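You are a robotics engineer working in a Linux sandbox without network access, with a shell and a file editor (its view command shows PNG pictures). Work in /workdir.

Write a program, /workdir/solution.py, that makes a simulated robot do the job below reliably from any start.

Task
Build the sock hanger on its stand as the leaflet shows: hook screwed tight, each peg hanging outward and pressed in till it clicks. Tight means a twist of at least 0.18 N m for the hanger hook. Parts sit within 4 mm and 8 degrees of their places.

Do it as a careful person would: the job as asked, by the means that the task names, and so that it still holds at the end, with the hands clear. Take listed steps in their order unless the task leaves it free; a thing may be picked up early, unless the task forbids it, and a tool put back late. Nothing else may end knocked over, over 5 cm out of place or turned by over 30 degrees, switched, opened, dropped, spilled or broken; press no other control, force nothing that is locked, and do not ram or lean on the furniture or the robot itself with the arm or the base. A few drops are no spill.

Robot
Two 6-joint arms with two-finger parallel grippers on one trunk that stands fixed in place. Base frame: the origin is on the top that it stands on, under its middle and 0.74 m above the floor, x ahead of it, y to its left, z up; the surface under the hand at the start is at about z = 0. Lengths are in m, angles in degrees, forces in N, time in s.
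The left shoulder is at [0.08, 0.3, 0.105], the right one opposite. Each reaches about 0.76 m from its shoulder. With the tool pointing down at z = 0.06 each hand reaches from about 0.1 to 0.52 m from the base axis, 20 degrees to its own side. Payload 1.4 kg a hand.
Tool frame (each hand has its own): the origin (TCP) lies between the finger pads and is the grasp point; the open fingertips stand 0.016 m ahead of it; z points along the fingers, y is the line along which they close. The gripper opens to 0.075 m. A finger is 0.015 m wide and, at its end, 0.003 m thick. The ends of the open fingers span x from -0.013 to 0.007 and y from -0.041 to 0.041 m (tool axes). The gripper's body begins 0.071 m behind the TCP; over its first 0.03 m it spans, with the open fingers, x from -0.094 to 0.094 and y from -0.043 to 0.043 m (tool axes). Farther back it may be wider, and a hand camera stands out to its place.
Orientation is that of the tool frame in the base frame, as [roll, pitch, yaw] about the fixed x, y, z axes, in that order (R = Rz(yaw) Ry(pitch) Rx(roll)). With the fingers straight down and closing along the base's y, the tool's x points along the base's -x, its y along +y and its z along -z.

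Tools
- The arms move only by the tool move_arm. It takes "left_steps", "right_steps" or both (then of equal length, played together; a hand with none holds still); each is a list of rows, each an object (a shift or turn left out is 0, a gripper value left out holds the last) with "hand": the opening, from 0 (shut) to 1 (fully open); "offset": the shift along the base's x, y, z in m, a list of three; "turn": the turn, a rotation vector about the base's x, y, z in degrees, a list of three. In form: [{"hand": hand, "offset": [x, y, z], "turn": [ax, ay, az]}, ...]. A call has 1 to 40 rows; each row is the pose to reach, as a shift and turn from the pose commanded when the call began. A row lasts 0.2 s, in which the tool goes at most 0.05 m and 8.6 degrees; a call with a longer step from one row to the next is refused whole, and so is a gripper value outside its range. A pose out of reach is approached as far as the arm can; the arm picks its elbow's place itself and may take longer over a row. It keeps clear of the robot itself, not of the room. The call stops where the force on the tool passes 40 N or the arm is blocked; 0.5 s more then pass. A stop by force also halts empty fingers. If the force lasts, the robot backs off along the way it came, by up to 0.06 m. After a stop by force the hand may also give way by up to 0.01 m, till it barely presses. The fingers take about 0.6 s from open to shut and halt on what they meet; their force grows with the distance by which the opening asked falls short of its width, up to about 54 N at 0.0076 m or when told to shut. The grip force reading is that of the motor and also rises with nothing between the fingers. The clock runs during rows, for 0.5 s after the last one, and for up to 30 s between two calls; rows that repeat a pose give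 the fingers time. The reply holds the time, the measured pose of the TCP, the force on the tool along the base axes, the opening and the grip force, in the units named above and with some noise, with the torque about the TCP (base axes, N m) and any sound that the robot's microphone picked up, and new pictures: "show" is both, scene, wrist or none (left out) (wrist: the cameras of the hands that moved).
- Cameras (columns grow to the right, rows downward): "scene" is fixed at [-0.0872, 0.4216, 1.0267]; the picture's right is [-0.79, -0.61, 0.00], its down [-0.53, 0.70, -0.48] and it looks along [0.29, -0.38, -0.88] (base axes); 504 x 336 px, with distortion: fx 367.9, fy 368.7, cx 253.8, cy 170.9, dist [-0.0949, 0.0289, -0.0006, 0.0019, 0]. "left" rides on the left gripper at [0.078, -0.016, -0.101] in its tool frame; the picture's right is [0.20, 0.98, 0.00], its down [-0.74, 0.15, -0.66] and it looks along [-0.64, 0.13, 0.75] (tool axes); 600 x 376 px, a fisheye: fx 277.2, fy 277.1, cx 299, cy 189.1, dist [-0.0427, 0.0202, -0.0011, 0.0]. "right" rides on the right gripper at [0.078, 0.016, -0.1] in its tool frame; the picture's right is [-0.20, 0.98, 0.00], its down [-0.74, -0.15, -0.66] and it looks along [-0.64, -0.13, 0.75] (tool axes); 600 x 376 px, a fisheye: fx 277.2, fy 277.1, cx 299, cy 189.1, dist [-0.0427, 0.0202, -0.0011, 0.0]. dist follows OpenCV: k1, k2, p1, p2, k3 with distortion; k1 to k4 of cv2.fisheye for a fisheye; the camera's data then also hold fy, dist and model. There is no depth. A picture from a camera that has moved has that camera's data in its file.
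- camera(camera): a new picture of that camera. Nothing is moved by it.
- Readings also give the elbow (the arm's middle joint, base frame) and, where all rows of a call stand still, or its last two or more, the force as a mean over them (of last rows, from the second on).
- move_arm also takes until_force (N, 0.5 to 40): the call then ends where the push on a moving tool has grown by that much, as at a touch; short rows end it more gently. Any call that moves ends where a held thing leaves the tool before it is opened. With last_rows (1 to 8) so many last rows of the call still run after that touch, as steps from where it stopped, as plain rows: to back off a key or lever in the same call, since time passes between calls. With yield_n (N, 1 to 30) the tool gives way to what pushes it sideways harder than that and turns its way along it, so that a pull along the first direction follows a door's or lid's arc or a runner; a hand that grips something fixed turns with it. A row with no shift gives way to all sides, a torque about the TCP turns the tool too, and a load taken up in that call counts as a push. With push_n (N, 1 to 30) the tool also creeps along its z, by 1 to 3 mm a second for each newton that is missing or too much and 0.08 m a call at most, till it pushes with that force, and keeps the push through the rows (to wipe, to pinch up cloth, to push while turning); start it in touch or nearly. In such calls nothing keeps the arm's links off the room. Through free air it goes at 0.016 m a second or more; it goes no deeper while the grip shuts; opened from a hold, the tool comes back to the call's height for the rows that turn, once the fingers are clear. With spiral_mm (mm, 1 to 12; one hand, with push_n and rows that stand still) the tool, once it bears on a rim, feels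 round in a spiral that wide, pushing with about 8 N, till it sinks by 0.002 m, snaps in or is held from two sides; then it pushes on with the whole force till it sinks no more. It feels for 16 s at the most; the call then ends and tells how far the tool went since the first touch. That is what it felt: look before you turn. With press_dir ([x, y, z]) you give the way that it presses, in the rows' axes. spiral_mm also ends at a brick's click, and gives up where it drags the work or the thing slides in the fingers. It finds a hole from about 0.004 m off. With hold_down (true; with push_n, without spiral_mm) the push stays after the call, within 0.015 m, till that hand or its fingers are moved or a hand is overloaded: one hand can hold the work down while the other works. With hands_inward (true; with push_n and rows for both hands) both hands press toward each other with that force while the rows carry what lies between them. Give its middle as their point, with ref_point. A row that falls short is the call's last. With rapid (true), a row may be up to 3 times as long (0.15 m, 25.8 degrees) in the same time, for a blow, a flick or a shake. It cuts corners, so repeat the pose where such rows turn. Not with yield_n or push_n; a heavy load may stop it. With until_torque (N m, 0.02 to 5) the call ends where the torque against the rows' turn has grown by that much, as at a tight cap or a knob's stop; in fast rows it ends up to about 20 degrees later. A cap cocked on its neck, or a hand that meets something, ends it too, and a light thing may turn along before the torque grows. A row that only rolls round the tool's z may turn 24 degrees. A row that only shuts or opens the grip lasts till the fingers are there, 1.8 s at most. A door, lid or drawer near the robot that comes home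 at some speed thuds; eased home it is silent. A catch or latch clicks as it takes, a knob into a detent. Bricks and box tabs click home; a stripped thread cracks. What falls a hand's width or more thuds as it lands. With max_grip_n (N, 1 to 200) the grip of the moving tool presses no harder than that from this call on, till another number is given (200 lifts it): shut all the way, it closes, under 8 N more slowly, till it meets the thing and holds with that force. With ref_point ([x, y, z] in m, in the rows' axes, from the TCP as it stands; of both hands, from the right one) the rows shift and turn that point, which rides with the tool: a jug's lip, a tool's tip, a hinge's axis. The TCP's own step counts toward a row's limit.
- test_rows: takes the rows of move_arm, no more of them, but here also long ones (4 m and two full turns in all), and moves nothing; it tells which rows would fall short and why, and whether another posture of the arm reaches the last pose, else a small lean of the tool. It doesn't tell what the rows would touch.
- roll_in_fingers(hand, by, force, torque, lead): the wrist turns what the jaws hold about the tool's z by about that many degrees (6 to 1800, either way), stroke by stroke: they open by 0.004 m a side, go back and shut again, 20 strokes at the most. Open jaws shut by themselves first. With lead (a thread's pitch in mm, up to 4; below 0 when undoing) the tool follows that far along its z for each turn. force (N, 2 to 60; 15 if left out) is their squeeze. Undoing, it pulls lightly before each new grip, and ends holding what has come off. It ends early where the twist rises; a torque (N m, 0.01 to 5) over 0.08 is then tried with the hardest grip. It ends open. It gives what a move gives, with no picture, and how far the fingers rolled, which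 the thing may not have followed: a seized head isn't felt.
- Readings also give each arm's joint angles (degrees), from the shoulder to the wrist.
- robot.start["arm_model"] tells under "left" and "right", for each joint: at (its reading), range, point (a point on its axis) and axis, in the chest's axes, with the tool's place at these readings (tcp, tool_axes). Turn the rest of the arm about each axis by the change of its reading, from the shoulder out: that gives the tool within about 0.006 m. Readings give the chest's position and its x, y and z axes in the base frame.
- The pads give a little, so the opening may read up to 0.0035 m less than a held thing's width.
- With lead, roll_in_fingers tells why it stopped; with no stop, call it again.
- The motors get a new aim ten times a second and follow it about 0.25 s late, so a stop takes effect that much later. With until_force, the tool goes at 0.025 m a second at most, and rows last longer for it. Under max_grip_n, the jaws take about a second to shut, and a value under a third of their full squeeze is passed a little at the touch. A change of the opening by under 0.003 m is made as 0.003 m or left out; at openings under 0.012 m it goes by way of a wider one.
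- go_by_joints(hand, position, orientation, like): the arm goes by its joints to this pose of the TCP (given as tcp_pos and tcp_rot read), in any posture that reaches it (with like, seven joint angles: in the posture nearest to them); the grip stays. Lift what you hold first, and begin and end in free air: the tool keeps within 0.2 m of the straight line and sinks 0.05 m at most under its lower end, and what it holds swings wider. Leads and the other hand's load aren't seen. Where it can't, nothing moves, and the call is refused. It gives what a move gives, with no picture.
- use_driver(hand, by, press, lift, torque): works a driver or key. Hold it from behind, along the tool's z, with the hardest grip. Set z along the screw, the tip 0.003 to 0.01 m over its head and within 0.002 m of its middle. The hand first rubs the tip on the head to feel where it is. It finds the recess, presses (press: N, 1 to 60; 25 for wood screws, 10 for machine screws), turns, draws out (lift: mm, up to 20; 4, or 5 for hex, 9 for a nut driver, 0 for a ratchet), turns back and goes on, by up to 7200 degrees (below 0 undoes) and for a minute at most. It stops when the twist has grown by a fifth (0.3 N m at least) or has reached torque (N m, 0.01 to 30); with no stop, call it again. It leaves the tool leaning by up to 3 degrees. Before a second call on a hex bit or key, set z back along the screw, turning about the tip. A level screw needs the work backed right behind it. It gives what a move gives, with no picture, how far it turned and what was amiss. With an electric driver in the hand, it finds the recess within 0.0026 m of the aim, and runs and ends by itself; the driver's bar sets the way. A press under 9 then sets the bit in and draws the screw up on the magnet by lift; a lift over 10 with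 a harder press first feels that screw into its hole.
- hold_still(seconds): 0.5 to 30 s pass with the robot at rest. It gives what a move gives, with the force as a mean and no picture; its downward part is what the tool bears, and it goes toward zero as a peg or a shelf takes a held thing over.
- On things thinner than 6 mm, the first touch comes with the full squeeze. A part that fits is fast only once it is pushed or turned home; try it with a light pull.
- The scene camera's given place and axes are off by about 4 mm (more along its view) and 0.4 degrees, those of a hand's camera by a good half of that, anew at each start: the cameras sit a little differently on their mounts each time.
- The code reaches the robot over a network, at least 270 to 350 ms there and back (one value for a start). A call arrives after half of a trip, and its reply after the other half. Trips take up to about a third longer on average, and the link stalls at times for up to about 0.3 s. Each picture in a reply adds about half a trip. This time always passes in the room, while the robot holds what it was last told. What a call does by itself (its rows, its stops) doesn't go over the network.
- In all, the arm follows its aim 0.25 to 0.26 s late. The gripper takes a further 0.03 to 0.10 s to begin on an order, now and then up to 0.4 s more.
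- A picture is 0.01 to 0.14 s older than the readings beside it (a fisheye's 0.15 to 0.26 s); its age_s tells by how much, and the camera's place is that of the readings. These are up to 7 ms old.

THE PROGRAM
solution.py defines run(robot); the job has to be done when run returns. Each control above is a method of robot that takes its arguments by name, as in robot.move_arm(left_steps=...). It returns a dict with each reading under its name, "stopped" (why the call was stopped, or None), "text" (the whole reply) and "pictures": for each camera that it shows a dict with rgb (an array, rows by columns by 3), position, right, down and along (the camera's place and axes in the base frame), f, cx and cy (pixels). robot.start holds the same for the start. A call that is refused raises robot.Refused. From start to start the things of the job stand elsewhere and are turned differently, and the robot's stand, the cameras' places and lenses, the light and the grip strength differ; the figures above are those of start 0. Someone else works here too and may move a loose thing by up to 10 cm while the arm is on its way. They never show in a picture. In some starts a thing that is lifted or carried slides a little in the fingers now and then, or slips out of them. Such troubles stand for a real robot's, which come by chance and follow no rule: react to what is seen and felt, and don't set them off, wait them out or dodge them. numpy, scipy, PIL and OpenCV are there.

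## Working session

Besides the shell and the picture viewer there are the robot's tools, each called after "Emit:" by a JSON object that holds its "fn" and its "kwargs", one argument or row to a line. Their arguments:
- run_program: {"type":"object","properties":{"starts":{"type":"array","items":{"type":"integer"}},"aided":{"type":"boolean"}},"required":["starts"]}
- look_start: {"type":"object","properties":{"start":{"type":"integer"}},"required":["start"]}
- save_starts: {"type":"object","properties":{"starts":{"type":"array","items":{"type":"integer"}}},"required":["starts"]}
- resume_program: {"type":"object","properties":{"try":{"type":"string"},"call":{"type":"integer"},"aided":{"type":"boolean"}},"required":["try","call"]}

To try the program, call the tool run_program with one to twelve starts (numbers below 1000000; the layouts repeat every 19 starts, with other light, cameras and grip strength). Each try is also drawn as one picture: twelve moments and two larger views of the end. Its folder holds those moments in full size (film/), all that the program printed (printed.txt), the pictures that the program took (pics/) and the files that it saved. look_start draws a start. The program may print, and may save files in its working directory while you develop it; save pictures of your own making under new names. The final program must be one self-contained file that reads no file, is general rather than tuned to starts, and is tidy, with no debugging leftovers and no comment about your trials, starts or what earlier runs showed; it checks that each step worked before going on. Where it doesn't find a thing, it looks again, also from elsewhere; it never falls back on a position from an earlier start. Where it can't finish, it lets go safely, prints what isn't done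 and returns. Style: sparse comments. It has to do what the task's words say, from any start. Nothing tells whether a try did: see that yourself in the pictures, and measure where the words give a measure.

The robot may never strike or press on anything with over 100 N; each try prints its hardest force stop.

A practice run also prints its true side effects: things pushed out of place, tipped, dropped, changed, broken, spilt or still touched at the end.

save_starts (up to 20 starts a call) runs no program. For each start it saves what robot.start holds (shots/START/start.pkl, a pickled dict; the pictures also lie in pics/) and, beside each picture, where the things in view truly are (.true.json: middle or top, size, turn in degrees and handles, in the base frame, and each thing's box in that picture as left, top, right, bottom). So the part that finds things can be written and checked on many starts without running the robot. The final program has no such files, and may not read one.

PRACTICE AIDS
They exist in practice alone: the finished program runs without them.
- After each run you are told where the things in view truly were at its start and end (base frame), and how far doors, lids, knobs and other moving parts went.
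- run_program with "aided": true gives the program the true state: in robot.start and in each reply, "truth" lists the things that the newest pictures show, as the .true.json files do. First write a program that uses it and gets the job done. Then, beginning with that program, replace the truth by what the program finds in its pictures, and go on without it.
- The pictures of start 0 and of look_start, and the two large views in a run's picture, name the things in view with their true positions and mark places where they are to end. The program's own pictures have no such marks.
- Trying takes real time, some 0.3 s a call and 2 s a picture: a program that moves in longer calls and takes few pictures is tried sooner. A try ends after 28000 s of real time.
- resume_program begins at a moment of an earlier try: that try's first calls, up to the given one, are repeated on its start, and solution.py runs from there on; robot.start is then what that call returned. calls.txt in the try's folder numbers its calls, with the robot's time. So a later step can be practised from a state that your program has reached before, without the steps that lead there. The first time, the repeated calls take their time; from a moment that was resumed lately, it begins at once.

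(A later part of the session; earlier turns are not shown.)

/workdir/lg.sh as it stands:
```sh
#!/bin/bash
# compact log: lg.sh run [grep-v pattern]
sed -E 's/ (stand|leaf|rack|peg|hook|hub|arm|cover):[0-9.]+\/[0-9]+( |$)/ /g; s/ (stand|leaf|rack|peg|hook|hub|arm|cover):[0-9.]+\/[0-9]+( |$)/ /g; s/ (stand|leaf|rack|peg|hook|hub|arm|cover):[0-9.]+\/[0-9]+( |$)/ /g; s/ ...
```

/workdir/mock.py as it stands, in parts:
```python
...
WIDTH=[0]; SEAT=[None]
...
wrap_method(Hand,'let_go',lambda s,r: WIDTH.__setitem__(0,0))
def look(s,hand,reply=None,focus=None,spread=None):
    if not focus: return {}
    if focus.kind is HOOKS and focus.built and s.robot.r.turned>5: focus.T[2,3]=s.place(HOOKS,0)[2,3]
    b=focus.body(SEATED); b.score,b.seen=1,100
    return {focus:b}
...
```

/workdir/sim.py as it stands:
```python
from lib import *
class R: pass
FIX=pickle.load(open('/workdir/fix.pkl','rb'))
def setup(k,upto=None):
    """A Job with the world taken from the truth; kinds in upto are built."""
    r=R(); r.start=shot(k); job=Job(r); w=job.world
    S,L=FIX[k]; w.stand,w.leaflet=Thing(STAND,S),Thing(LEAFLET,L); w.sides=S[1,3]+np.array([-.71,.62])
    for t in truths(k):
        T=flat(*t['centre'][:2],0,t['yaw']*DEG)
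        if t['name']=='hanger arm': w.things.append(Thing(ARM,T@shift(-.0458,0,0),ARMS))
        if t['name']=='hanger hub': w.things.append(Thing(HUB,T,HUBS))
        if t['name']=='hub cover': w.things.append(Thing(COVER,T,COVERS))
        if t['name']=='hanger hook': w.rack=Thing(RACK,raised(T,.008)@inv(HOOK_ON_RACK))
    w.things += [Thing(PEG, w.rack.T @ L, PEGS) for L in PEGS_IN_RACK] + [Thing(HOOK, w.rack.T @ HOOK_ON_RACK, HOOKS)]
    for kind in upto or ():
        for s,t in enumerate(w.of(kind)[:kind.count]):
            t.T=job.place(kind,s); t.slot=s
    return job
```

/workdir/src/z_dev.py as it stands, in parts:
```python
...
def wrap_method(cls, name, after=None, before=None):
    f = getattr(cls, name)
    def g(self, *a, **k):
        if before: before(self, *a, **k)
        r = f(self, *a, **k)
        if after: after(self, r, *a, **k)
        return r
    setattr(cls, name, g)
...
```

```bash
cd /workdir && cat src/k_skills.py src/o_run.py
```

```text
# ---------------------------------------------------------------- looking, travelling, picking up

JOSTLED = doubt(0.3, 0.3, 0.05, 0.05, 0.05, 0.5)
SLID = doubt(5, 0.1, 5, 0.1, 10, 0.1)
PLAY = doubt(1, 1, 0.2, 0.2, 0.2, 1.2)
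SEATED = doubt(1, 1, 1.5, 1.5, 1.5, 1.5)
WIDE_OPEN = 0.055
FITS = 0.44


class Skills:
    def __init__(self, robot):
        self.robot = robot
        self.hands = left, right = [Hand(robot, name) for name in HANDS]
        left.mate, right.mate = right, left
        self.world, self.busy, self.seen, self.wary = World(self.hands), None, None, 0.0

    def look(self, hand, reply=None, focus=None, spread=ON_TABLE):
        """Fits what is known to a picture of a hand's camera. Returns the bodies by thing."""
        world = self.world
        if reply is None or hand.name not in reply["pictures"]:
            reply = self.robot.camera(camera=hand.name)
        view, eye = hand.view(reply), hand.eye()
        world.mask_robot(view, eye.T, [hand.mate])

        def shows(thing):
            X = apply(inv(eye.T), thing.middle())
            return norm(X) < 0.3 + 2 * thing.shape.radius and X[2] > 0.4 * norm(X) - thing.shape.radius

        def known():
            bodies = {t: t.body(t.cov + JOSTLED if t.built else t.cov) for t in shown
                      if (t.built or t.kind is None) and t is not focus}
            racked = [t for t in shown if t.racked is not None and t is not focus and world.rack in bodies]
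            for t in racked:
                bodies[world.rack].shapes.append((t.shape, t.racked))
            if hand.thing:
                bodies[hand.thing] = self.held_body(hand, hand.thing.taken)
            return bodies, [Body(t.shape, t.T) for t in shown if t not in bodies and t is not focus and t not in racked]

        shown = [t for t in world.standing() if shows(t)]
        bodies, blockers = known()
        anchors = [b for t, b in bodies.items() if t is not world.leaflet]
        unsure = math.sqrt(np.trace(eye.cov[:3, :3]) + 0.12 ** 2 * np.trace(eye.cov[3:, 3:]))
        if unsure > 0.002:
            tries = []
            for _ in range(3 if unsure > 0.006 else 1):
                eye.T = eye.prior.copy()
                tries.append((search(view, eye, anchors, eye, blockers, blur=min(8.0, 2 + 700 * unsure)), eye.T))
            value, eye.T = max(tries, key=lambda t: t[0])
            if value < 0.45:
                eye.T = eye.prior.copy()
        if world.of(HOOKS, True) and world.stand in bodies:
            self.follow_hanger(view, eye, bodies)
            bodies, blockers = known()
        rest = list(bodies.values()) + blockers
        if focus:
            bodies[focus] = self.find(view, eye, focus, rest, spread, min(unsure, 0.01))
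        if hand.thing:
            bodies[hand.thing] = self.follow_held(view, Body([], eye.T), hand, [b for b in rest if not b.held])
        refine(view, eye, list(bodies.values()), blockers)
        if any(b.score > FITS and b.seen > 30 for b in bodies.values() if not b.held):
            hand.learn(eye)
        for t in world.of(ARMS, True):
            if t in bodies and bodies[t].seen > 25 and bodies[t].score <= FITS:
                others = [b for b in list(bodies.values()) + blockers if b is not bodies[t]]
                bodies[t] = self.follow_arm(view, Body([], eye.T), t, others) or bodies[t]
        for t, b in bodies.items():
            if b.score > FITS and b.seen > 25 and b.cov is not None:
                t.T = hand.mount @ b.T if b.held else b.T
                if t.built or t.kind is None:
                    t.cov = b.left + doubt(0.1, 0.1, 0.02, 0.02, 0.02, 0.05)
        for t in world.things:
            if t.racked is not None and t is not focus:
                t.T = world.rack.T @ t.racked
        self.seen = view, eye
        return bodies

    def held_body(self, hand, T):
        return Body(hand.thing.shape, inv(hand.mount) @ T, hand.thing.kind.held, True, inv(T))

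    def follow_held(self, view, eye, hand, others):
        """The held part as it was taken, unless the picture fits clearly better with it slid between the fingers."""
        body, slid = self.held_body(hand, hand.thing.taken), self.held_body(hand, hand.thing.T)
        search(view, eye, [body], body, others, count=100, rounds=5, blur=4)
        refine(view, eye, [body], others, reaches=(3, 2))
        search(view, eye, [slid], slid, others, SLID, blur=10)
        slid = self.held_body(hand, hand.mount @ slid.T)
        refine(view, eye, [slid], others, reaches=(3, 2))
        if slid.score > max(FITS, body.score + 0.09 + 3 / (slid.seen + 1)) and slid.seen > 0.6 * body.seen:
            hand.thing.taken = hand.mount @ slid.T
            return slid
        return body

    def follow_arm(self, view, eye, arm, others):
        """An arm can swing a little round its pin. Returns its body if it clearly has."""
        swing = np.array([0, ARM.middle[0], 0, 0, 0, 1]) * 2.5 * DEG
        body = arm.body(np.outer(swing, swing) + JOSTLED)
        search(view, eye, [body], body, others, count=40, rounds=4, blur=4)
        refine(view, eye, [body], others, reaches=(3, 2))
        return body if body.score > 0.6 and body.seen > 25 else None

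    def follow_hanger(self, view, eye, bodies):
        """The hanger has some play in the stand; moves all its parts by what a picture shows of that."""
        stand, parts = self.world.stand, [t for t in self.world.things if t.built and t.hand is None]
        firm = [t for t in parts if t.kind in (ARMS, COVERS)]
        whole = Body([(t.shape, t.T) for t in firm], np.eye(4), PLAY, pivot=raised(stand.T, 0.09))
        others = [b for t, b in bodies.items() if t not in firm and t is not stand]
        if search(view, eye, [whole], whole, others + [bodies[stand]], count=100, rounds=5, blur=4) > 0.4:
            refine(view, eye, [whole, bodies[stand]], others, reaches=(3, 2))
        if whole.score > 0.5 and whole.seen > 80:
            for t in parts:
                t.T = whole.T @ t.T

    def find(self, view, eye, thing, blockers, spread, unsure):
        """Searches round the poses that a thing may be in; a hook that fits poorly is tried at every turn."""
        cov = spread + doubt(*[400 * unsure] * 3, *[100 * unsure] * 3)

        def fitted(T):
            body = Thing(thing.shape, T).body(spread)
            search(view, eye, [body], body, blockers, cov, blur=8 if spread[0, 0] > 1e-5 else 4)
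            d = body.off() * (1 if spread is ASKEW else np.array([1, 1, 0, 0, 0, 1]))
            body.prior = nudge(body.prior @ body.pivot, d) @ inv(body.pivot)
            trial = copy.copy(body)
            refine(view, Body([], eye.T, doubt(1, 1, 1, 0.3, 0.3, 0.3)), [trial], blockers)
            return trial.score - 0.012 * (T is not thing.T) - 3 / (trial.seen + 1), body

        found = [fitted(T) for T in [thing.T] + thing.others + thing.lookalikes()]
        if thing.kind is HOOKS and found[0][0] < 0.53:
            found += [fitted(thing.T @ flat(0, 0, 0, turn * DEG)) for turn in range(10, 360, 10)]
        return max(found, key=lambda f: f[0])[1]

    def travel(self, hand, T, opening=None, picture=False, but=()):
        """To a true pose, round everything that is known."""
        read, q = hand.reach(T)
        if hand.chain.room(q) < 0:
            raise Trouble("a place is out of reach")
        span = hand.width() if opening is None else max(opening, hand.opening)
        for margin, wary in ((0.022, self.wary), (0.016, self.wary / 2), (0.011, 0.0)):
            path = route(hand, q, obstacles(self.world, hand, but), span, margin, wary)
            if path:
                break
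        else:
            raise Trouble("no free way for the arm")
        poses, fix = [], inv(hand.chain.tool(hand.q)) @ hand.read
        for a, b in zip(path, path[1:]):
            track = [hand.chain.tool(a + (b - a) * s) @ fix for s in np.linspace(0, 1, 9)]
            d = np.array([between(A, B) for A, B in zip(track, track[1:])])
            n = int(8 * max(norm(d[:, :3], axis=1).max() / 0.04, norm(d[:, 3:], axis=1).max() / (7.5 * DEG))) + 1
            shares = np.r_[0.4, np.arange(1, n + 1) + 0.2, n + 0.8] / (n + 1)
            poses += [hand.chain.tool(a + (b - a) * s) @ fix for s in list(shares) + [1]]
        hand.trim[:] = 0
        poses[-1] = read
        rows = []
        for P in poses:
            rows += hand.steps(P, 0.048, 8.4 * DEG, rows[-1] if rows else None)
        reply = hand.send(rows, opening, picture)
        self.wary = min(0.04, self.wary + 0.015) if reply["stopped"] else 0.8 * self.wary
        hand.insist(reply)
        hand.sent, hand.drift = blend(hand.sent, hand.read, hand.drift), max(0.1, hand.drift / (1 + hand.drift))
        return reply

    def park(self, hand, azimuth=65):
        T = parking(self.world, hand, azimuth)
        if norm(hand.miss(T)) > 0.03:
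            self.travel(hand, T)

    def glance(self):
        reply = self.robot.camera(camera="scene")
        view = View(reply["pictures"]["scene"])
        eye = Body([], view.T)
        self.world.mask_robot(view, view.T, self.hands)
        self.world.find_sides(view)
        self.world.find_fixtures(view, eye)
        if self.world.leaflet:
            self.world.discover(view, eye)

    def survey(self):
        for azimuth in (None, 75, 20, -15):
            if azimuth is not None:
                for hand in self.hands:
                    self.park(hand, azimuth)
            self.glance()
            if self.world.complete():
                return

    def vantage(self, hand, spot, turn=0.0, heights=(0.15, 0.19, 0.23)):
        """A pose from which a hand's camera looks down on a spot of the table, or None."""
        way, around = math.atan2(*(spot[:2] - hand.chain.base[:2])[::-1]), obstacles(self.world, hand, parked=True)
        for back, tilt in ((0.03, 10), (0.03, 22), (0.07, 22), (0.12, 30), (0.2, 40), (-0.03, 5)):
            for height in heights:
                T = pose(np.r_[spot[:2], height] - rot(UP * way) @ (back, 0, 0), aim(way + turn, tilt * DEG))
                if hand.room(T) > 5 * DEG and around.gap(hand.shapes(T, STROKE), 0.035) > 0.03:
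                    return T
        return None

    def get_bearings(self, hand):
        """Pictures of a fixture from a few sides, from which the filter learns the arm's error."""
        spots = [self.world.stand.middle(), self.world.rack.middle()]
        spot = spots[int(norm((spots[0] - hand.chain.base)[:2]) > 0.55)]
        for turn, height in ((0, 0.2), (45, 0.17), (-45, 0.17)):
            T = self.vantage(hand, spot, turn * DEG, [height])
            if T is not None:
                reply = self.travel(hand, T, STROKE if turn == 0 else WIDE_OPEN, picture=True)
                hand.find_fingers(reply)
                self.scan(hand, reply)

    def inspect(self, spot, turn=0.0):
        """Looks for missing parts round a spot, with the nearer hand."""
        for hand in sorted(self.hands, key=lambda h: norm(h.chain.base[:2] - spot[:2]) - 0.1 * (h is self.busy)):
            T = self.vantage(hand, spot, turn * DEG)
            if T is not None:
                self.use(hand)
                return self.scan(hand, self.travel(hand, T, STROKE, picture=True))

    def scan(self, hand, reply=None):
        self.look(hand, reply)
        self.world.discover(*self.seen)

    def hunt(self, centre):
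        """Looks for missing parts: where one last was, from farther off, and then all over the table."""
        ring = [centre[:2] + offset for offset in circle(0.11, 4, phase=45 * DEG)]
        table = [np.array([x, y]) for x in (0.2, 0.42) for y in np.arange(self.world.sides[0] + 0.15, self.world.sides[1], 0.2)]
        table.sort(key=lambda spot: norm(spot - centre[:2]))
        looks = [(self.scan, self.busy), (self.inspect, centre), (self.glance,), (self.inspect, centre, 50),
                 (self.inspect, centre, -50), (self.survey,)] + [(self.inspect, spot) for spot in ring + table]
        for look, *args in looks:
            if self.world.missing():
                with contextlib.suppress(Trouble):
                    look(*args)
        for thing, turn in itertools.product(list(self.world.things), (0, 50, -50)):
            if thing in self.world.things and thing.sure <= GLIMPSED:
                with contextlib.suppress(Trouble):
                    self.inspect(thing.middle(), turn)

    def use(self, hand):
        self.busy = hand
        self.park(hand.mate)

    def unmoved(self, hand, thing, grasp, reply, spread):
        """Looks at a part that is to be taken. Tells whether it is about where it was thought to be."""
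        before = thing.T
        self.locate(hand, thing, reply, spread)
        moved = between(before @ grasp.T, thing.T @ grasp.T)
        return norm(moved[:3]) < 0.02 and norm(moved[3:]) < 15 * DEG

    def pick(self, hand, thing, grasp):
        hover, otherwise = thing.kind.hover, Trouble(f"the {thing.kind.name} lies otherwise than it seemed")
        for _ in range(3):
            reply = self.travel(hand, self.above(hand, thing.T @ grasp.T, hover), max(WIDE_OPEN, grasp.open), picture=True)
            there = self.unmoved(hand, thing, grasp, reply, ASKEW if thing.askew else ON_TABLE)
            if strain(hand, thing.T @ grasp.T, grasp.open, obstacles(self.world, hand, [thing]), thing.kind.lift, 0.2) is None:
                raise otherwise
            if there:
                break
        hand.go(self.above(hand, thing.T @ grasp.T, 0.7 * hover), opening=grasp.open)
        try:
            reply = hand.go(raised(thing.T @ grasp.T, 0.006), step=0.008, picture=True)
            if not self.unmoved(hand, thing, grasp, reply, SEATED if thing.askew else doubt(2, 2, 0.15, 0.1, 0.1, 2)):
                raise otherwise
            hand.settle(thing.T @ grasp.T, (1.2, 1.2, 1.2), tries=4)
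            offset = between(grasp.T, inv(thing.T) @ hand.T) * [1, 0, 1, 0, 1, 0]
            hand.grip(0.0)
            if not hand.holds(grasp):
                hand.grip(grasp.open)
                raise Lost(thing, "was missed by the fingers")
        except Trouble:
            self.rise(hand, hover)
            raise
        hand.take(thing, grasp, inv(nudge(grasp.T, offset)))
        self.rise(hand, thing.kind.lift, 0.008)

    def above(self, hand, T, height):
        """As far above a pose as asked, or as the arm gets."""
        for share in (1, 0.85, 0.7, 0.55, 0.4, 0.2, 0):
            if hand.room(raised(T, share * height)) > (1.5 if share > 0.4 else 0.2) * DEG:
                break
        return raised(T, share * height)

    def rise(self, hand, height, step=0.02, picture=False):
        return hand.go(self.above(hand, hand.T, height), step, picture=picture)

    def locate(self, hand, thing, reply, spread):
        body = self.look(hand, reply, thing, spread)[thing]
        if body.seen <= 25:
            raise Trouble(f"the {thing.kind.name} is out of sight")
        if body.score <= FITS:
            raise Lost(thing, "is not where it was")
        thing.sure, thing.cov, thing.racked, thing.others = 1.0, body.left, None, []


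# ---------------------------------------------------------------- the whole job

class Job(Fastener):
    def __init__(self, robot):
        super().__init__(robot)
        self.ready = self.straight = False
        self.hunts = 0

    def begin(self):
        self.survey()
        if len(self.world.fixtures()) < 3:
            raise Trouble("the stand, the leaflet or the peg rack can't be found")
        for hand in self.hands:
            self.park(hand)
        for hand in self.hands:
            self.use(hand)
            self.get_bearings(hand)
        self.make_room()
        self.ready = True

    def to_do(self):
        """What is left, in the leaflet's order: words, action and arguments."""
        steps = [] if self.ready else [("finding the parts", self.begin)]
        for kind in KINDS:
            if self.empty(kind):
                steps.append((f"placing {len(self.empty(kind))} {kind.name}(s)", self.step, kind))
            loose = kind.count - sum(t.fast for t in self.world.of(kind))
            if kind is HOOKS and loose:
                steps.append(("tightening the hook", self.screw))
            if kind is PEGS and loose:
                steps.append((f"pressing {loose} peg(s) in", self.press_pegs))
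        return steps if self.straight else steps + [("straightening the hanger", self.finish)]

    def finish(self):
        self.straighten()
        self.straight = True

    def recover(self):
        """Frees the hands and looks for what is missing."""
        for hand in self.hands:
            if hand.thing:
                self.put_aside(hand)
        if self.ready and self.world.missing() and self.hunts < 3:
            self.hunt((self.world.lost or [self.world.stand])[-1].middle())
            self.hunts = self.hunts + 1 if self.world.missing() else 0

    def work(self):
        failures = 0
        for _ in range(90):
            if not self.to_do() or failures > 8:
                return
            try:
                self.recover()
                _, action, *args = self.to_do()[0]
                action(*args)
                failures = 0
            except (Trouble, ArithmeticError, ValueError) as trouble:
                failures += 1
                print(f"Setback: {trouble}.")
                if isinstance(trouble, Lost):
                    self.world.lose(trouble.thing)
                    self.hunts = 0

    def leave(self):
        """Sets down whatever is held and takes the hands away."""
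        for hand in sorted(self.hands, key=lambda h: h is not self.busy):
            for _ in range(3):
                with contextlib.suppress(Trouble):
                    if hand.thing:
                        self.put_aside(hand)
                    self.park(hand)
                    break
            if hand.thing:
                with contextlib.suppress(Trouble):
                    hand.go(raised(hand.T, -lowest([(hand.thing.shape, hand.T @ hand.thing.T)])), 0.005, True, until_force=6)
                hand.grip(STROKE)
                with contextlib.suppress(Trouble):
                    self.rise(hand, 0.06)

    def report(self):
        if self.to_do():
            return "Not done: " + ", ".join(step[0] for step in self.to_do()) + "."
        clicked = sum(not peg.borne for peg in self.world.of(PEGS))
        return f"The sock hanger is built: the hook took {self.tightness:.2f} N m, and {clicked} pegs were heard to click."


def run(robot):
    job = Job(robot)
    for hand in job.hands:
        hand.find_fingers(robot.start)
    for stage in (job.work, job.leave):
        try:
            stage()
        except Exception as error:
            print(f"Broke off: {error!r}")
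    print(job.report())
```

```bash
cd /workdir && ./lg.sh 034_start9154 | sed -n 270,312p | cut -c1-220; for r in 031_start6330 031_start7613 032_start4756 032_start8940 033_start6335 033_start7934 034_start5201; do echo $r; ./lg.sh $r | grep -E "sweep" | awk '{for(i=1;i<=NF;i++) if($i=="open") printf "%s ",$(i+1)}'; echo; done
```

```text
[249] sweep -90 Mz 0.1 open 7.6 F [-2.9 -6.3 -5.6]
[250] STROKE [0, -8, 55]/270/50 z 3.3
[251] sweep -90 Mz 0.09 open 53.1 F [-2. -7.4 0.6]
[252] look right eye [-0. -0.2 -0.3 0. 0. 0.1] hook:0.72/148 0.4s
[254] STROKE [8, 0, 68]/0/50 z 2.9
[255] sweep -92 Mz 0.12 open 7.6 F [-1. -5.6 -0.1]
[256] STROKE [0, 8, 55]/90/50 z 2.5
[257] sweep -91 Mz 0.12 open 54.5 F [-2.8 -7.9 -0.1]
[258] STROKE [-8, 0, 68]/180/50 z 2.1
[259] sweep -90 Mz 0.11 open 7.6 F [-2.6 -8.4 -2.1]
[260] look right eye [-0. -0.1 -0.3 0. -0. 0.1] arm:0.76/70 0.4s
[261] STROKE [0, -8, 55]/270/50 z 2.1
[262] sweep -91 Mz 0.11 open 54.5 F [-2.6 -6.4 -2.6]
[263] STROKE [8, 0, 68]/0/50 z 1.7
[264] sweep -91 Mz 0.17 open 7.6 F [-2.7 -7.9 -6.3]
[265] STROKE [0, 8, 55]/90/50 z 1.4
[266] sweep -90 Mz 0.12 open 54.5 F [-2.2 -7.9 -0.8]
[267] look right eye [ 0.1 0. -0.1 -0. 0. 0.1] hook:0.74/158 0.3s
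[268] STROKE [-8, 0, 68]/180/50 z 1.0
[269] sweep -91 Mz 0.0 open 7.6 F [-3.5 -5.4 -0.6]
[270] STROKE [0, -8, 55]/270/50 z 0.6
[271] sweep -90 Mz 0.12 open 54.5 F [-2.7 -9.3 -4.8]
[272] STROKE [8, 0, 68]/0/50 z 0.3
[273] sweep -90 Mz 0.17 open 7.6 F [-2.5 -5.5 -4.3]
[274] look right eye [ 0. -0.1 -0.2 0. -0. 0.1] arm:0.81/76 0.4s
[276] STROKE [0, 8, 55]/90/50 z 0.4
[277] move_arm stopped: stopped in row 12 (right hand): the held thing left the tool; the commanded pose is now the measured one ['stopped in row 12 (right hand): the hel
[277] sweep -89 Mz 0.01 open 49.8 F [1. 1.6 0.5]
[278] sweep -6 Mz 0.14 open 6.9 F [1.3 4.5 4.6]
[280] TIGHTEN False
[281] look right eye [-0.1 -0.1 -0.2 0.1 0. 0.1] hook:0.39/142 0.3s
Setback: the hook is not where it was.
[284] LOSE hook [381.1 71.4 120.6] yaw -92.6 tilt 0.0
[284] CHECKPOINT placing hook(s) real 1363s sim 758.4
[285] look right eye [ 0.2 0.1 -0. -0. 0. 0. ] arm:0.82/170 2.1s
[285] ADD hook [517.6 195.5 -0.1] yaw -159.5 tilt 0.1 sure 0.17 
[285] ADD hook [482. 152.1 14.7] yaw 162.2 tilt 97.3 sure 0.14 
[287] look left eye [ 0.3 -0.2 -0.3 -0.1 -0. -0. ] 0.1s
[288] look left eye [-0.1 0.3 -0.1 0.2 -0.2 -0. ] 0.0s
[289] look left eye [ 0.2 -0.6 -0.8 -0. 0.1 -0.1] arm:0.81/184 0.2s
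[289] ADD hook [381.3 68.8 119.5] yaw -101.3 tilt 1.9 sure 0.21 askew
[289] HOME? hook 0 [ -2.1 1.2 -1.1 1.6 -1.6 124.2] True
[289] CHECKPOINT tightening the hook real 1401s sim 785.0
031_start6330
54.0 7.6 53.2 7.2 54.4 7.2 54.4 7.2 54.4 7.6 54.4 7.2 54.4 7.2 54.4 7.2 54.4 7.2 54.0 7.2 54.4 7.2 54.4 7.6 54.4 54.0 54.0 54.0 54.0 54.0 54.0 
031_start7613
54.5 7.6 54.5 7.3 54.5 7.6 54.5 7.6 54.5 7.6 54.5 7.6 54.5 7.6 54.5 7.6 54.5 7.6 54.5 7.6 54.5 7.6 54.5 7.3 54.5 54.5 54.5 54.5 54.5 
032_start4756
53.7 54.0 7.5 54.2 7.5 54.5 7.5 54.5 7.5 54.0 7.5 54.5 7.5 54.5 7.5 53.5 7.5 54.5 7.5 54.5 7.5 54.5 7.5 54.5 7.5 54.5 54.2 54.2 54.2 54.2 7.5 7.5 7.5 
032_start8940
54.3 7.6 54.6 7.6 54.6 7.6 54.3 7.6 54.3 7.6 54.6 7.6 54.3 7.6 54.3 7.6 54.3 7.6 54.3 7.6 54.3 7.6 54.3 7.6 53.2 52.6 52.6 52.6 
033_start6335
53.9 53.6 7.4 54.2 7.4 54.2 7.4 54.6 7.4 54.2 7.4 54.2 7.7 54.6 7.4 52.4 7.4 54.2 7.4 54.2 7.4 54.2 7.4 54.2 7.7 54.2 54.2 54.2 54.2 54.2 
033_start7934
54.1 7.6 54.5 7.7 54.2 7.7 54.5 7.4 54.5 7.4 54.5 7.4 54.5 7.6 54.5 7.5 54.5 7.4 54.5 7.5 54.5 7.4 54.5 7.5 54.5 54.1 54.1 54.1 54.1 54.1 
034_start5201
54.4 7.6 54.4 7.6 54.7 7.6 54.4 7.6 54.4 7.6 54.7 7.6 54.7 7.6 54.4 7.6 54.4 7.6 54.4 7.6 54.4 7.6 54.7 7.6 54.4 54.4 54.4 54.4 54.4 54.4 
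```

```bash
cd /workdir && python3 - <<'E'
s=open('mock.py').read()
s=s.replace("def look(s,hand","wrap_method(Fastener,'straddle',lambda s,r,*a: WIDTH.__setitem__(0,r[1].width-0.0005))\nwrap_method(Fastener,'plan_pressing',before=lambda s,*a: WIDTH.__setitem__(0,0))\ndef look(s,hand",1)
open('mock.py','w').write(s)
E
nproc; for k in 15 17 0 1; do (timeout 400 python3 mock.py $k 2>&1 | grep -E "RESULT|Setback|Error|Traceback" > /tmp/mock_$k.txt &) ; done; sleep 100; cat /tmp/mock_*.txt
```

```text
2
```

```bash
cd /workdir && cat src/m_job.py src/i_world.py
```

```text
# ---------------------------------------------------------------- putting parts in their places

PIN = 0.0125


class Builder(Skills):
    def __init__(self, robot):
        super().__init__(robot)
        self.twist = 0.0

    @property
    def filled(self):
        return {(t.kind, t.slot): t for t in self.world.things if t.built}

    def place(self, kind, slot):
        """Where a part belongs, going by the parts under it as they were last seen."""
        if kind is HUBS:
            return self.world.stand.T @ shift(0, 0, 0.070)
        hub = self.filled[HUBS, 0].T
        hub = flat(*hub[:3, 3], yaw_of(hub))
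        if kind is ARMS:
            return hub @ flat(0, 0, 0.020, slot * 45 * DEG) @ shift(0.030, 0, 0)
        if kind is PEGS:
            arm = self.filled[ARMS, slot].T
            return flat(*apply(arm, (0.0905, 0, 0.0145)), yaw_of(arm))
        return hub @ shift(0, 0, 0.032 if kind is COVERS else 0.050)

    def make_room(self):
        """Slides the leaflet back, by three centimetres at most, if the far peg would hang against it."""
        leaflet, first = self.world.leaflet, self.world.leaflet.T
        for _ in range(3):
            gap = 0.0525 * LEAFLET_SLOPE - apply(inv(leaflet.T) @ self.world.stand.T, (0.1485, 0, 0))[0]
            way, ways = min(0.024 - gap, 0.032 - between(first, leaflet.T)[0]), []
            if gap > 0.017 or way < 0.005:
                return
            ahead = leaflet.T[:3, 0]
            for hand in self.hands:
                around = obstacles(self.world, hand, parked=True)
                for z, heading, tilt in itertools.product((0.11, 0.14), range(-45, 46, 15), (35, 45, 55, 65, 75)):
                    R = aim(heading * DEG, tilt * DEG)
                    T = leaflet.T @ pose(np.array([z * LEAFLET_SLOPE - 0.010, 0, z]) - R @ TIP, R)
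                    cost = strain(hand, pose(-0.012 * ahead) @ T, 0.0, around, 0.0)
                    if cost is not None and hand.room(pose(way * ahead) @ T) > 3 * DEG:
                        ways.append((cost + lean_cost(tilt, 55) + abs(heading) / 40 + 10 * z, hand, T))
            if not ways:
                return
            _, hand, T = min(ways, key=lambda w: w[0])
            self.use(hand)
            self.look(hand, self.travel(hand, pose(-0.025 * ahead) @ T, 0.0, picture=True))
            hand.go(pose(way * ahead) @ T, 0.005, True)
            leaflet.T = pose(np.clip(hand.miss(T, TIP) @ ahead, 0, way) * ahead) @ leaflet.T
            leaflet.cov = doubt(3, 3, 0.1, 0.1, 0.1, 2)
            self.look(hand, hand.go(pose(-0.025 * ahead) @ T, picture=True), leaflet, leaflet.cov)

    def variants(self, kind):
        """The ways in which a part may be offered to its place, with their costs."""
        if kind is PEGS:
            return [(np.eye(4), 0.0), (pose((-0.0004, 0, 0), rot((0, -5 * DEG, 0))), 2.0)]
        count, phase = {HUBS: (4, self.twist), COVERS: (12, 0), HOOKS: (24, 0)}.get(kind, (1, 0))
        return [(flat(0, 0, 0, phase + k * 2 * math.pi / count), 0.0) for k in range(count)]

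    def goals(self, kind, slot):
        return [(self.place(kind, slot) @ V, extra) for V, extra in self.variants(kind)]

    def empty(self, kind):
        return [slot for slot in range(kind.count) if (kind, slot) not in self.filled]

    def bearing(self, hand):
        x, y = (self.world.stand.T[:3, 3] - hand.chain.base)[:2]
        return math.atan2(y, x)

    def proud(self, hand, place):
        tip = hand.thing.kind.tip
        return (apply(hand.T @ hand.thing.felt(), tip) - apply(place, tip))[2]

    def sight(self, hand):
        """The line from the camera to the held part's tip, and the way down, in the tool's axes."""
        ray = apply(hand.thing.T, hand.thing.kind.tip) - hand.mount[:3, 3]
        return ray / norm(ray), -hand.T[2, :3]

    def feel(self, hand, height):
        """A picture tells least about how far off a peg is; the height at which its pin meets the arm tells more."""
        ray, down = self.sight(hand)
        early = height - PIN
        if not 0.0006 < abs(early) < 0.004:
            return False
        along = early * (ray @ down) / ((ray @ down) ** 2 + 0.04)
        hand.thing.offset += along * ray + (early - along * (ray @ down)) * down
        return True

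    def lower(self, hand, tool, height):
        """Goes down by stages, circling where the part catches. Tells whether it got home."""
        kind, tip = hand.thing.kind, apply(hand.thing.T, hand.thing.kind.tip)
        height(hand.go(tool(kind.entry + 0.005), picture=True))
        hand.settle(tool(kind.entry + 0.004), (0.7, 0.7, 3), tip)
        level, reach = kind.entry, 0.0055
        for _ in range(8):
            dz, drift = max(level - reach, kind.proud - 0.002), np.zeros(3)
            now = height(hand.go(tool(dz), 0.003, True, picture=True))
            if kind is PEGS and now > level - 0.002 and self.feel(hand, now):
                return False
            for radius, turns in ((0.0025, 3), (0.0045, 6)):
                if now > max(level - 0.002, kind.proud + 0.0015):
                    now = height(hand.wiggle(pose(-drift) @ tool(dz), radius, tip, 1.5 * DEG, turns, picture=True))
                    drift = np.clip(0.7 * hand.miss(tool(dz), tip), -0.002, 0.002) * (1, 1, 0)
            if now < kind.proud + 0.0015 or now > level - 0.002:
                break
            level, reach = now, 0.009
        return now < kind.proud + kind.slack

    def seat(self, hand, place):
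        """Lowers the held part into its place, or lifts it out again; place() tells where that now is."""
        thing, aside = hand.thing, np.zeros(3)
        kind = thing.kind

        def tool(dz):
            return raised(place() @ inv(thing.felt()) @ pose(aside), dz)

        def height(reply):
            self.look(hand, reply)
            return self.proud(hand, place())

        away = between(hand.T, tool(kind.entry))
        if norm(away[:3]) > 0.015 or norm(away[3:]) > 8 * DEG:
            height(self.travel(hand, self.above(hand, tool(kind.entry), 0.012), picture=True))
        ray, down = self.sight(hand)
        thing.offset, ahead = kind.beyond * ray, ray - (ray @ down) * down
        for step in (0, 0, 0, -2, 2, -4, 4) if kind is PEGS else (0,):
            aside = step * MM * ahead / norm(ahead)
            if self.lower(hand, tool, height):
                return True
            hand.go(raised(hand.T, max(0.0, kind.entry + 0.005 - self.proud(hand, place()))), 0.005, True)
        hand.go(self.above(hand, tool(kind.entry), 0.009), 0.005)
        return False

    def fit(self, hand, slot):
        """Brings the held part home, in the given slot or else in another, and tells in which.
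        The hub's square foot can't be seen, so it is tried both ways round."""
        thing = hand.thing
        kind = thing.kind
        dislike = {k: 7.0 * (k != slot) for k in self.empty(kind)}
        for _ in range(3 if kind.count > 1 else 6):
            grasp, offers = thing.hold(), [(k, V, extra) for k in dislike for V, extra in self.variants(kind)]
            goals = [(self.place(kind, k) @ V, extra + dislike[k]) for k, V, extra in offers]
            if kind is HOOKS:
                goals = [(T, abs(wrap(heading_of(T @ grasp.T) - self.bearing(hand) - 45 * DEG)) / (15 * DEG)) for T, _ in goals]
            choice = Planner(self.world, kind, 0.2).placing(hand, grasp, goals, thing)[1]
            if choice is None:
                break
            slot, variant, _ = offers[choice]
            try:
                if self.seat(hand, lambda: self.place(kind, slot) @ variant):
                    return slot
                self.twist = 45 * DEG - self.twist
            except Trouble:
                if not hand.thing:
                    raise
                self.rise(hand, 0.02)
            dislike[slot] += 5.0 if kind is PEGS else 3.0
        raise Trouble(f"the {kind.name} does not go in")

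    def start_thread(self, hand):
        """Gives the hook its first part turn, as far round as the hand gets."""
        T, centre, angle = raised(hand.T, -0.0015), self.place(HOOKS, 0)[:3, 3], 0.0
        while angle > -100 * DEG and hand.room(raised(swung(T, centre, angle - 10 * DEG), 0.012)) > 3 * DEG:
            angle -= 10 * DEG
        hand.sweep(T, centre, angle)

    def release(self, hand, others=(), spread=SEATED):
        """Lets go, rises and looks how the part has come to rest."""
        grasp = hand.thing.grasp
        hand.relax()
        thing = hand.let_go()
        if grasp.rough and abs(hand.T[2, 1]) > 0.7:  # the lower finger first has to slip out from under it
            hand.grip(grasp.width + 0.004)
            hand.go(raised(hand.T @ shift(0, 0, -0.02), -0.004), 0.004, True)
        hand.grip(grasp.open)
        reply = self.rise(hand, 0.03, 0.01, True)
        thing.askew, thing.others = True, list(others)
        self.locate(hand, thing, reply, spread)
        return thing

    def set_down(self, hand, spot):
        thing = hand.thing
        kind = thing.kind
        self.look(hand, self.travel(hand, self.above(hand, spot @ inv(thing.T), 0.018), picture=True))
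        T = spot @ inv(thing.T)
        hand.go(raised(T, 0.007))
        hand.settle(raised(T, 0.006), (3, 3, 2), tries=2)
        hand.go(raised(T, -0.004), 0.003, True)
        rests = sorted(kind.rests, key=lambda rest: -rest[2, :3] @ spot[2, :3])
        steady = rests[0][2, :3] @ spot[2, :3] > 0.99
        self.release(hand, [kind.rested(spot, rest) for rest in rests[:0 if steady else 2]], doubt(3, 3, 1.5, 1.5, 1.5, 2))
        thing.T, thing.askew, thing.upset = kind.rested(thing.T), False, thing.upset or not steady

    def put_aside(self, hand):
        thing, planner = hand.thing, Planner(self.world, hand.thing.kind, 0.5)
        self.rise(hand, 0.02)
        grasp, thing.upset = thing.hold(), True
        for rest in filter(grasp.suits, thing.kind.rests):
            for spot in itertools.islice(planner.spots(thing, [rest]), 2000):
                if planner.cost(hand, grasp, spot, 0.03) < 2.5:
                    return self.set_down(hand, spot)
        raise Trouble(f"no room to set the {thing.kind.name} down")

    def is_home(self, thing, slot):
        kind = thing.kind
        D = inv(self.place(kind, slot)) @ thing.T
        turned = kind in (ARMS, PEGS) and abs(yaw_of(D)) > 8 * DEG
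        down = abs(D[2, 3]) < kind.proud + kind.slack + 0.0015
        near = norm(D[:2, 3]) < (0.006 if kind is PEGS else 0.004)  # a peg can't stand that low unless its pin is in
        return down and near and tilt_of(D) < 8 * DEG and not turned

    def adopt(self, kind):
        """Counts as built the parts that are seen to sit in their places. Tells whether there were any."""
        found = [(slot, t) for slot in self.empty(kind) for t in self.world.of(kind, False) if self.is_home(t, slot)]
        for slot, thing in found:
            thing.slot, thing.cov, thing.tried = slot, SEATED if thing.cov is None else thing.cov, []
        return bool(found)

    def step(self, kind):
        """Moves one part of a kind to its place, or to where it can be taken better."""
        if self.adopt(kind):
            return
        slots = [self.goals(kind, slot) for slot in range(kind.count)]
        thing, hand, grasp, slot, spot = Planner(self.world, kind).next_move(slots, self.empty(kind), self.busy)
        thing.tried.append((hand, grasp))
        self.use(hand)
        self.pick(hand, thing, grasp)
        if spot is not None:
            return self.set_down(hand, spot)
        snaps = hand.snaps
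        slot = self.fit(hand, slot)
        thing.fast = kind is PEGS and hand.snaps > snaps
        if kind is HOOKS:
            self.start_thread(hand)
        self.release(hand, [raised(self.place(kind, slot), 0.7 * kind.proud)] if kind in (ARMS, PEGS) else [])
        if not self.adopt(kind):
            raise Trouble(f"the {kind.name} does not sit right")


# ---------------------------------------------------------------- what stands where

ON_TABLE = doubt(8, 8, 0.15, 0.1, 0.1, 10)
ASKEW = doubt(4, 4, 4, 7, 7, 7)
GLIMPSED = 0.3


def on_table(spots):
    return (spots[:, 0] > 0.0) & (spots[:, 0] < 0.75) & (np.abs(spots[:, 1]) < 0.8)


class Thing:
    """A part or a fixture. While it is held, T is its pose in the tool's frame; racked is its pose in the rack's;
    others are further poses that it may be in; an upset one may lie on any side;
    offset is how far it is felt to be from where it is seen."""

    def __init__(self, shape, T, kind=None, cov=None):
        self.shape, self.T, self.kind, self.cov = shape, T, kind, cov
        self.racked = self.taken = self.grasp = self.hand = self.slot = None
        self.fast = self.borne = self.askew = self.upset = False
        self.sure, self.tried, self.others, self.offset = 0.0, [], [], np.zeros(3)

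    @property
    def built(self):
        return self.slot is not None

    def middle(self):
        return apply(self.T, self.shape.middle)

    def felt(self):
        return pose(self.offset) @ self.T

    def lookalikes(self):
        """An arm looks much the same on each of its sides, and end for end."""
        if self.kind is not ARMS or self.askew:
            return []
        poses = [ARMS.rested(self.T, rest) for rest in ARMS.rests if self.upset and rest is not ARMS.nearest_rest(self.T)]
        return poses + [swung(T, self.middle(), math.pi) for T in poses + [self.T]]

    def coincides(self, other):
        within = min(a.shape.distance(apply(inv(a.T), b.middle())[None], 0.01) for a, b in ((self, other), (other, self)))
        return within < 0.004 or norm(self.middle() - other.middle()) < 0.02

    def hold(self):
        """Its grasp as it really is."""
        grasp = copy.copy(self.grasp)
        grasp.T = inv(self.T)
        return grasp

    def body(self, cov):
        """For fitting; the doubt is along upright axes through its middle."""
        return Body(self.shape, self.T, cov, pivot=inv(self.T) @ flat(*self.middle(), yaw_of(self.T)))


class World:
    def __init__(self, hands):
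        self.hands, self.things, self.lost = hands, [], []
        self.stand = self.leaflet = self.rack = None
        self.sides = np.array([-0.42, 0.42])

    def of(self, kind, built=None):
        return [t for t in self.things if t.kind is kind and built in (None, t.built)]

    def fixtures(self):
        return [t for t in (self.stand, self.leaflet, self.rack) if t]

    def standing(self, but=()):
        return [t for t in self.fixtures() + self.things if t.hand is None and t not in but]

    def blockers(self, but=()):
        return [Body(t.shape, t.T) for t in self.standing(but)]

    def mask_robot(self, view, camera, hands):
        view.free[view.cover([(s, inv(camera) @ T) for h in hands for s, T in h.links()], 1)] = 0

    def find_sides(self, view):
        """How far the table is seen to go to the right and to the left; a wall may stand there."""
        x, y = np.mgrid[0.0:0.7:0.01, -1.0:1.0:0.005]
        uv = view.project(apply(inv(view.T), np.stack([x, y, 0 * x], -1)))
        r, g, b = np.log(view.sample(view.soft, uv) + 6).transpose(2, 0, 1)
        free = view.is_free(uv)
        middle = free & (np.abs(y) < 0.3) & (x < 0.45)
        wood = free & (np.abs(r - b - np.median((r - b)[middle])) < 0.15) & (np.abs(r - g - np.median((r - g)[middle])) < 0.07)
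        table = y[0][wood.sum(0) >= np.maximum(5, 0.35 * free.sum(0))]
        if len(table):
            self.sides = np.array([min(self.sides[0], table.min()), max(self.sides[1], table.max())])

    def scan(self, view, eye, shape, places, yaws, cov, tries=4):
        """The best fit of something that stands on the table at one of many places."""
        use = np.flatnonzero(shape.N1[:, 2] + shape.N2[:, 2] > (0.3 if shape is STAND else -2))
        use = use[::1 + len(use) // 90]
        M, found = inv(eye.T) @ batch_poses(np.c_[places, np.zeros((len(places), 4))]), []
        for yaw in yaws:
            R = rot(UP * yaw)
            gain = nearness(view, M, shape.P[use] @ R.T, shape.along[use] @ R.T, None, 2.0)
            for _ in range(tries):
                k = np.argmax(gain)
                found.append((gain[k], flat(*places[k], 0, yaw)))
                gain[norm(places - places[k], axis=1) < 0.02] = 0
        bodies = [Body(shape, T, cov) for _, T in sorted(found, key=lambda f: -f[0])[:2 * tries]]
        body = max(bodies, key=lambda b: search(view, eye, [b], b, self.blockers(), count=60, rounds=5, blur=3))
        body.prior = body.T.copy()
        refine(view, eye, [body], self.blockers())
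        return body

    def find_fixtures(self, view, eye):
        def grid(x0, x1, y0, y1, step):
            return np.mgrid[x0:x1:step, y0:y1:step].reshape(2, -1).T

        if not self.stand:
            body = self.scan(view, eye, STAND, grid(0.2, 0.62, -0.45, 0.5, 0.007), np.array([0, 30, -30]) * DEG,
                             doubt(6, 6, 0.1, 0.01, 0.01, 12))
            if body.score < 0.55:
                return
            self.stand = Thing(STAND, flat(*body.T[:2, 3], 0, wrap(yaw_of(body.T), 90 * DEG)))
        x, y = self.stand.T[:2, 3]
        if not self.leaflet:
            body = self.scan(view, eye, LEAFLET, grid(x + 0.08, x + 0.3, y - 0.25, y + 0.25, 0.005),
                             np.arange(-15, 16, 2) * DEG, doubt(4, 4, 0.1, 0.01, 0.01, 1.5))
            if body.score < 0.4:
                return
            self.leaflet = Thing(LEAFLET, flat(*body.T[:2, 3], 0, yaw_of(body.T)), cov=doubt(3, 3, 0.1, 0.1, 0.1, 0.7))
        if not self.rack:
            self.find_rack(view, eye)

    def unexplained(self, view, eye, colour, but=()):
        """The pixels of a colour that nothing known accounts for."""
        known = [(t.shape, t.T) for t in self.standing(but) if t.shape.colour == colour or t is self.leaflet]
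        known += [(t.shape, t.hand.T @ t.T) for t in self.things if t.hand]
        return (view.colour(colour) > 0.5) & (view.free > 0) & ~view.cover([(s, inv(eye.T) @ T) for s, T in known], 2)

    def find_rack(self, view, eye):
        v, u = np.nonzero(self.unexplained(view, eye, "yellow"))
        spots = view.on_level(eye.T, np.c_[u, v], 0.055)[:, :2] if len(u) else np.zeros((0, 2))
        spots = spots[on_table(spots)]
        if len(spots) < 60:
            return
        shapes = [(RACK, np.eye(4)), (HOOK, HOOK_ON_RACK)] + [(PEG, L) for L in PEGS_IN_RACK]
        middle, cov = shift(0.05, 0.075, 0), doubt(20, 30, 0.1, 0.01, 0.01, 7)
        bodies = [Body(shapes, flat(*np.median(spots, 0), 0, yaw) @ inv(middle), cov, pivot=middle)
                  for yaw in np.arange(0, 360, 15) * DEG]
        bodies = sorted(bodies, key=lambda b: -search(view, eye, [b], b, count=80, rounds=3, blur=3))[:4]
        for body in bodies:
            body.prior = body.T.copy()
            search(view, eye, [body], body, cov=doubt(6, 25, 0.1, 0.01, 0.01, 3), blur=3)
        body = max(bodies, key=lambda b: refine(view, eye, [b]))
        if body.score > 0.35:
            self.rack = Thing(RACK, flat(*body.T[:2, 3], 0, yaw_of(body.T)), cov=doubt(4, 4, 0.1, 0.1, 0.1, 1))
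            for shape, L in shapes[1:]:
                self.things.append(Thing(shape, self.rack.T @ L, PEGS if shape is PEG else HOOKS))
                self.things[-1].racked, self.things[-1].sure = L, 0.8

    def judge(self, view, eye, body, blob, blockers):
        """How well a fitted body explains a patch of colour and the edges in it, and how much of it shows."""
        whole = view.cover(body.placed(eye))
        own = whole & (view.free > 0) & (blob | ~view.cover([p for b in blockers for p in b.placed(eye)], 2))
        drawn = np.ones(blob.shape, np.uint8)
        for part in edge_points(view, eye, [body], blockers)[0]:
            u, v = np.rint(part[2]).astype(int).T
            drawn[v, u] = 0
        near = cv2.distanceTransform(drawn, cv2.DIST_L2, 3)
        edges = view.edge_pixels() & (cv2.dilate(blob.astype(np.uint8), np.ones((3, 3))) > 0) & (view.free > 0)
        explained = np.mean(near[edges] < 3) if edges.any() else 0.0
        match = (body.score * explained * (own & blob).sum() / max(1, (own | blob).sum())) ** (1 / 3)
        return match, (own & blob).sum() / max(1, whole.sum())

    def rests(self, kind):
        """How a part may lie on the table: as it was laid out, or on any side once one of its kind may have fallen."""
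        racked = kind in (HOOKS, PEGS)
        if any(t.kind is kind and (racked or t.taken is not None) for t in self.lost):
            return kind.rests
        return [] if racked else kind.rests[:1]

    def identify(self, view, eye, blob, kinds, but=()):
        """The part that fits a patch of colour best, resting on the table or lying askew near where one was lost."""
        v, u = np.nonzero(blob)
        blockers, best, solid = self.blockers(but), (0.0, None), Obstacles((t.shape, t.T) for t in self.fixtures())
        props = Obstacles((t.shape, t.T) for t in self.standing(but))
        for kind in kinds:
            trials, rests = [], self.rests(kind)
            for rest in rests:
                middle = apply(rest, kind.shape.middle)
                spots = view.on_level(eye.T, np.c_[u, v], middle[2])[:, :2]
                centre = spots.mean(0)
                pixel = norm(np.r_[centre, 0] - eye.T[:3, 3]) / view.f[0]
                if not on_table(centre[None])[0] or not 0.3 < norm(spots - centre, axis=1).max() / kind.shape.radius < 2.2:
                    continue
                for yaw in np.arange(0, kind.period + 1e-6 if rest is kind.rests[0] else 7, 15 * DEG)[:24]:
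                    thing = Thing(kind.shape, flat(*centre, 0, yaw) @ shift(-middle[0], -middle[1], 0) @ rest, kind)
                    body = thing.body(ON_TABLE)
                    trials.append((search(view, eye, [body], body, count=40, rounds=3, blur=max(2.0, 0.004 / pixel)), thing, body))
            trials = sorted(trials, key=lambda t: -t[0])[:4 + len(rests)]
            for old in self.lost[-4:] if view.fisheye else ():
                if old.kind is kind and view.cover([(kind.shape, inv(eye.T) @ old.T)], 8)[blob].any():
                    for _ in range(4):
                        thing = Thing(kind.shape, old.T, kind)
                        body, thing.askew = thing.body(ASKEW), True
                        trials.append((search(view, eye, [body], body, blockers, blur=8), thing, body))
            for _, thing, body in trials:
                body.prior = body.T.copy()
                search(view, eye, [body], body, blockers, 0.15 * body.cov, count=60, rounds=5, blur=3)
                refine(view, eye, [body], blockers, reaches=(3, 2))
                match, shown = self.judge(view, eye, body, blob, blockers)
                if thing.askew:
                    match -= 0.03 + max(0.0, -0.003 - lowest([(kind.shape, body.T)])) / 0.01
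                    match -= props.gap([(kind.shape, body.T)], 0.005) > 0.004
                elif kind is HOOKS and shown < 0.3:  # a scrap of white is more likely paper or wall
                    match = 0.0
                elif view.fisheye and solid.gap([(kind.shape, body.T)], 0.001, -0.003) < -0.003:
                    match -= 0.2
                if match > best[0]:
                    thing.T, thing.sure, thing.upset = body.T, match * min(1.0, shown + 0.15), len(rests) > 1
                    if thing.upset and not view.fisheye:
                        thing.sure = min(thing.sure, GLIMPSED)
                    best = match, thing
        return best[1] if best[0] > 0.6 else None

    def discover(self, view, eye):
        """Adds the parts that show in a picture and are missing or only guessed at so far."""
        still = Body([], eye.T)
        for colour in HUES + ("white",) * view.fisheye:
            kinds = [k for k in KINDS if k.shape.colour == colour and sum(t.sure > 0.7 for t in self.of(k)) < k.count]
            if not any(map(self.rests, kinds)):
                continue
            guessed = [t for t in self.things if t.kind in kinds and t.sure <= 0.7]
            n, labels, stats, _ = cv2.connectedComponentsWithStats(self.unexplained(view, still, colour, guessed).astype(np.uint8))
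            for k in sorted(range(1, n), key=lambda k: -stats[k, 4])[:12]:
                thing = self.identify(view, still, labels == k, kinds, guessed) if stats[k, 4] >= 25 else None
                if thing:
                    self.add(thing)

    def add(self, thing):
        same = [t for t in self.things if t.shape.colour == thing.shape.colour and t.hand is None and t.coincides(thing)]
        if all(t.sure < thing.sure and not t.built for t in same):
            thing.upset = thing.upset and all(t.upset or norm(between(t.T, thing.T)[3:]) > 10 * DEG for t in same)
            self.things = [t for t in self.things if t not in same] + [thing]
            if len(self.of(thing.kind)) > thing.kind.count:
                self.things.remove(min(self.of(thing.kind, False), key=lambda t: t.sure))

    def lose(self, thing):
        self.things.remove(thing)
        self.lost.append(thing)

    def missing(self):
        return [kind for kind in KINDS if len(self.of(kind)) < kind.count]

    def complete(self):
        return all(sum(t.sure > 0.7 for t in self.of(k)) == k.count for k in KINDS)
```

```bash
cd /workdir && cat /tmp/mock_*.txt; pgrep -fa mock.py
```

```text
12083 timeout 400 python3 mock.py 15
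12086 timeout 400 python3 mock.py 17
12089 timeout 400 python3 mock.py 0
12092 timeout 400 python3 mock.py 1
```

```bash
cd /workdir && for i in $(seq 60); do pgrep -f "mock.py" >/dev/null || break; sleep 3; done; cat /tmp/mock_*.txt
```

```text
RESULT 0 [] 431 calls 795.5 s 140
RESULT 1 [] 439 calls 818.5 s 138
RESULT 15 [] 434 calls 804.6 s 129
RESULT 17 [] 446 calls 818.6 s 134
```

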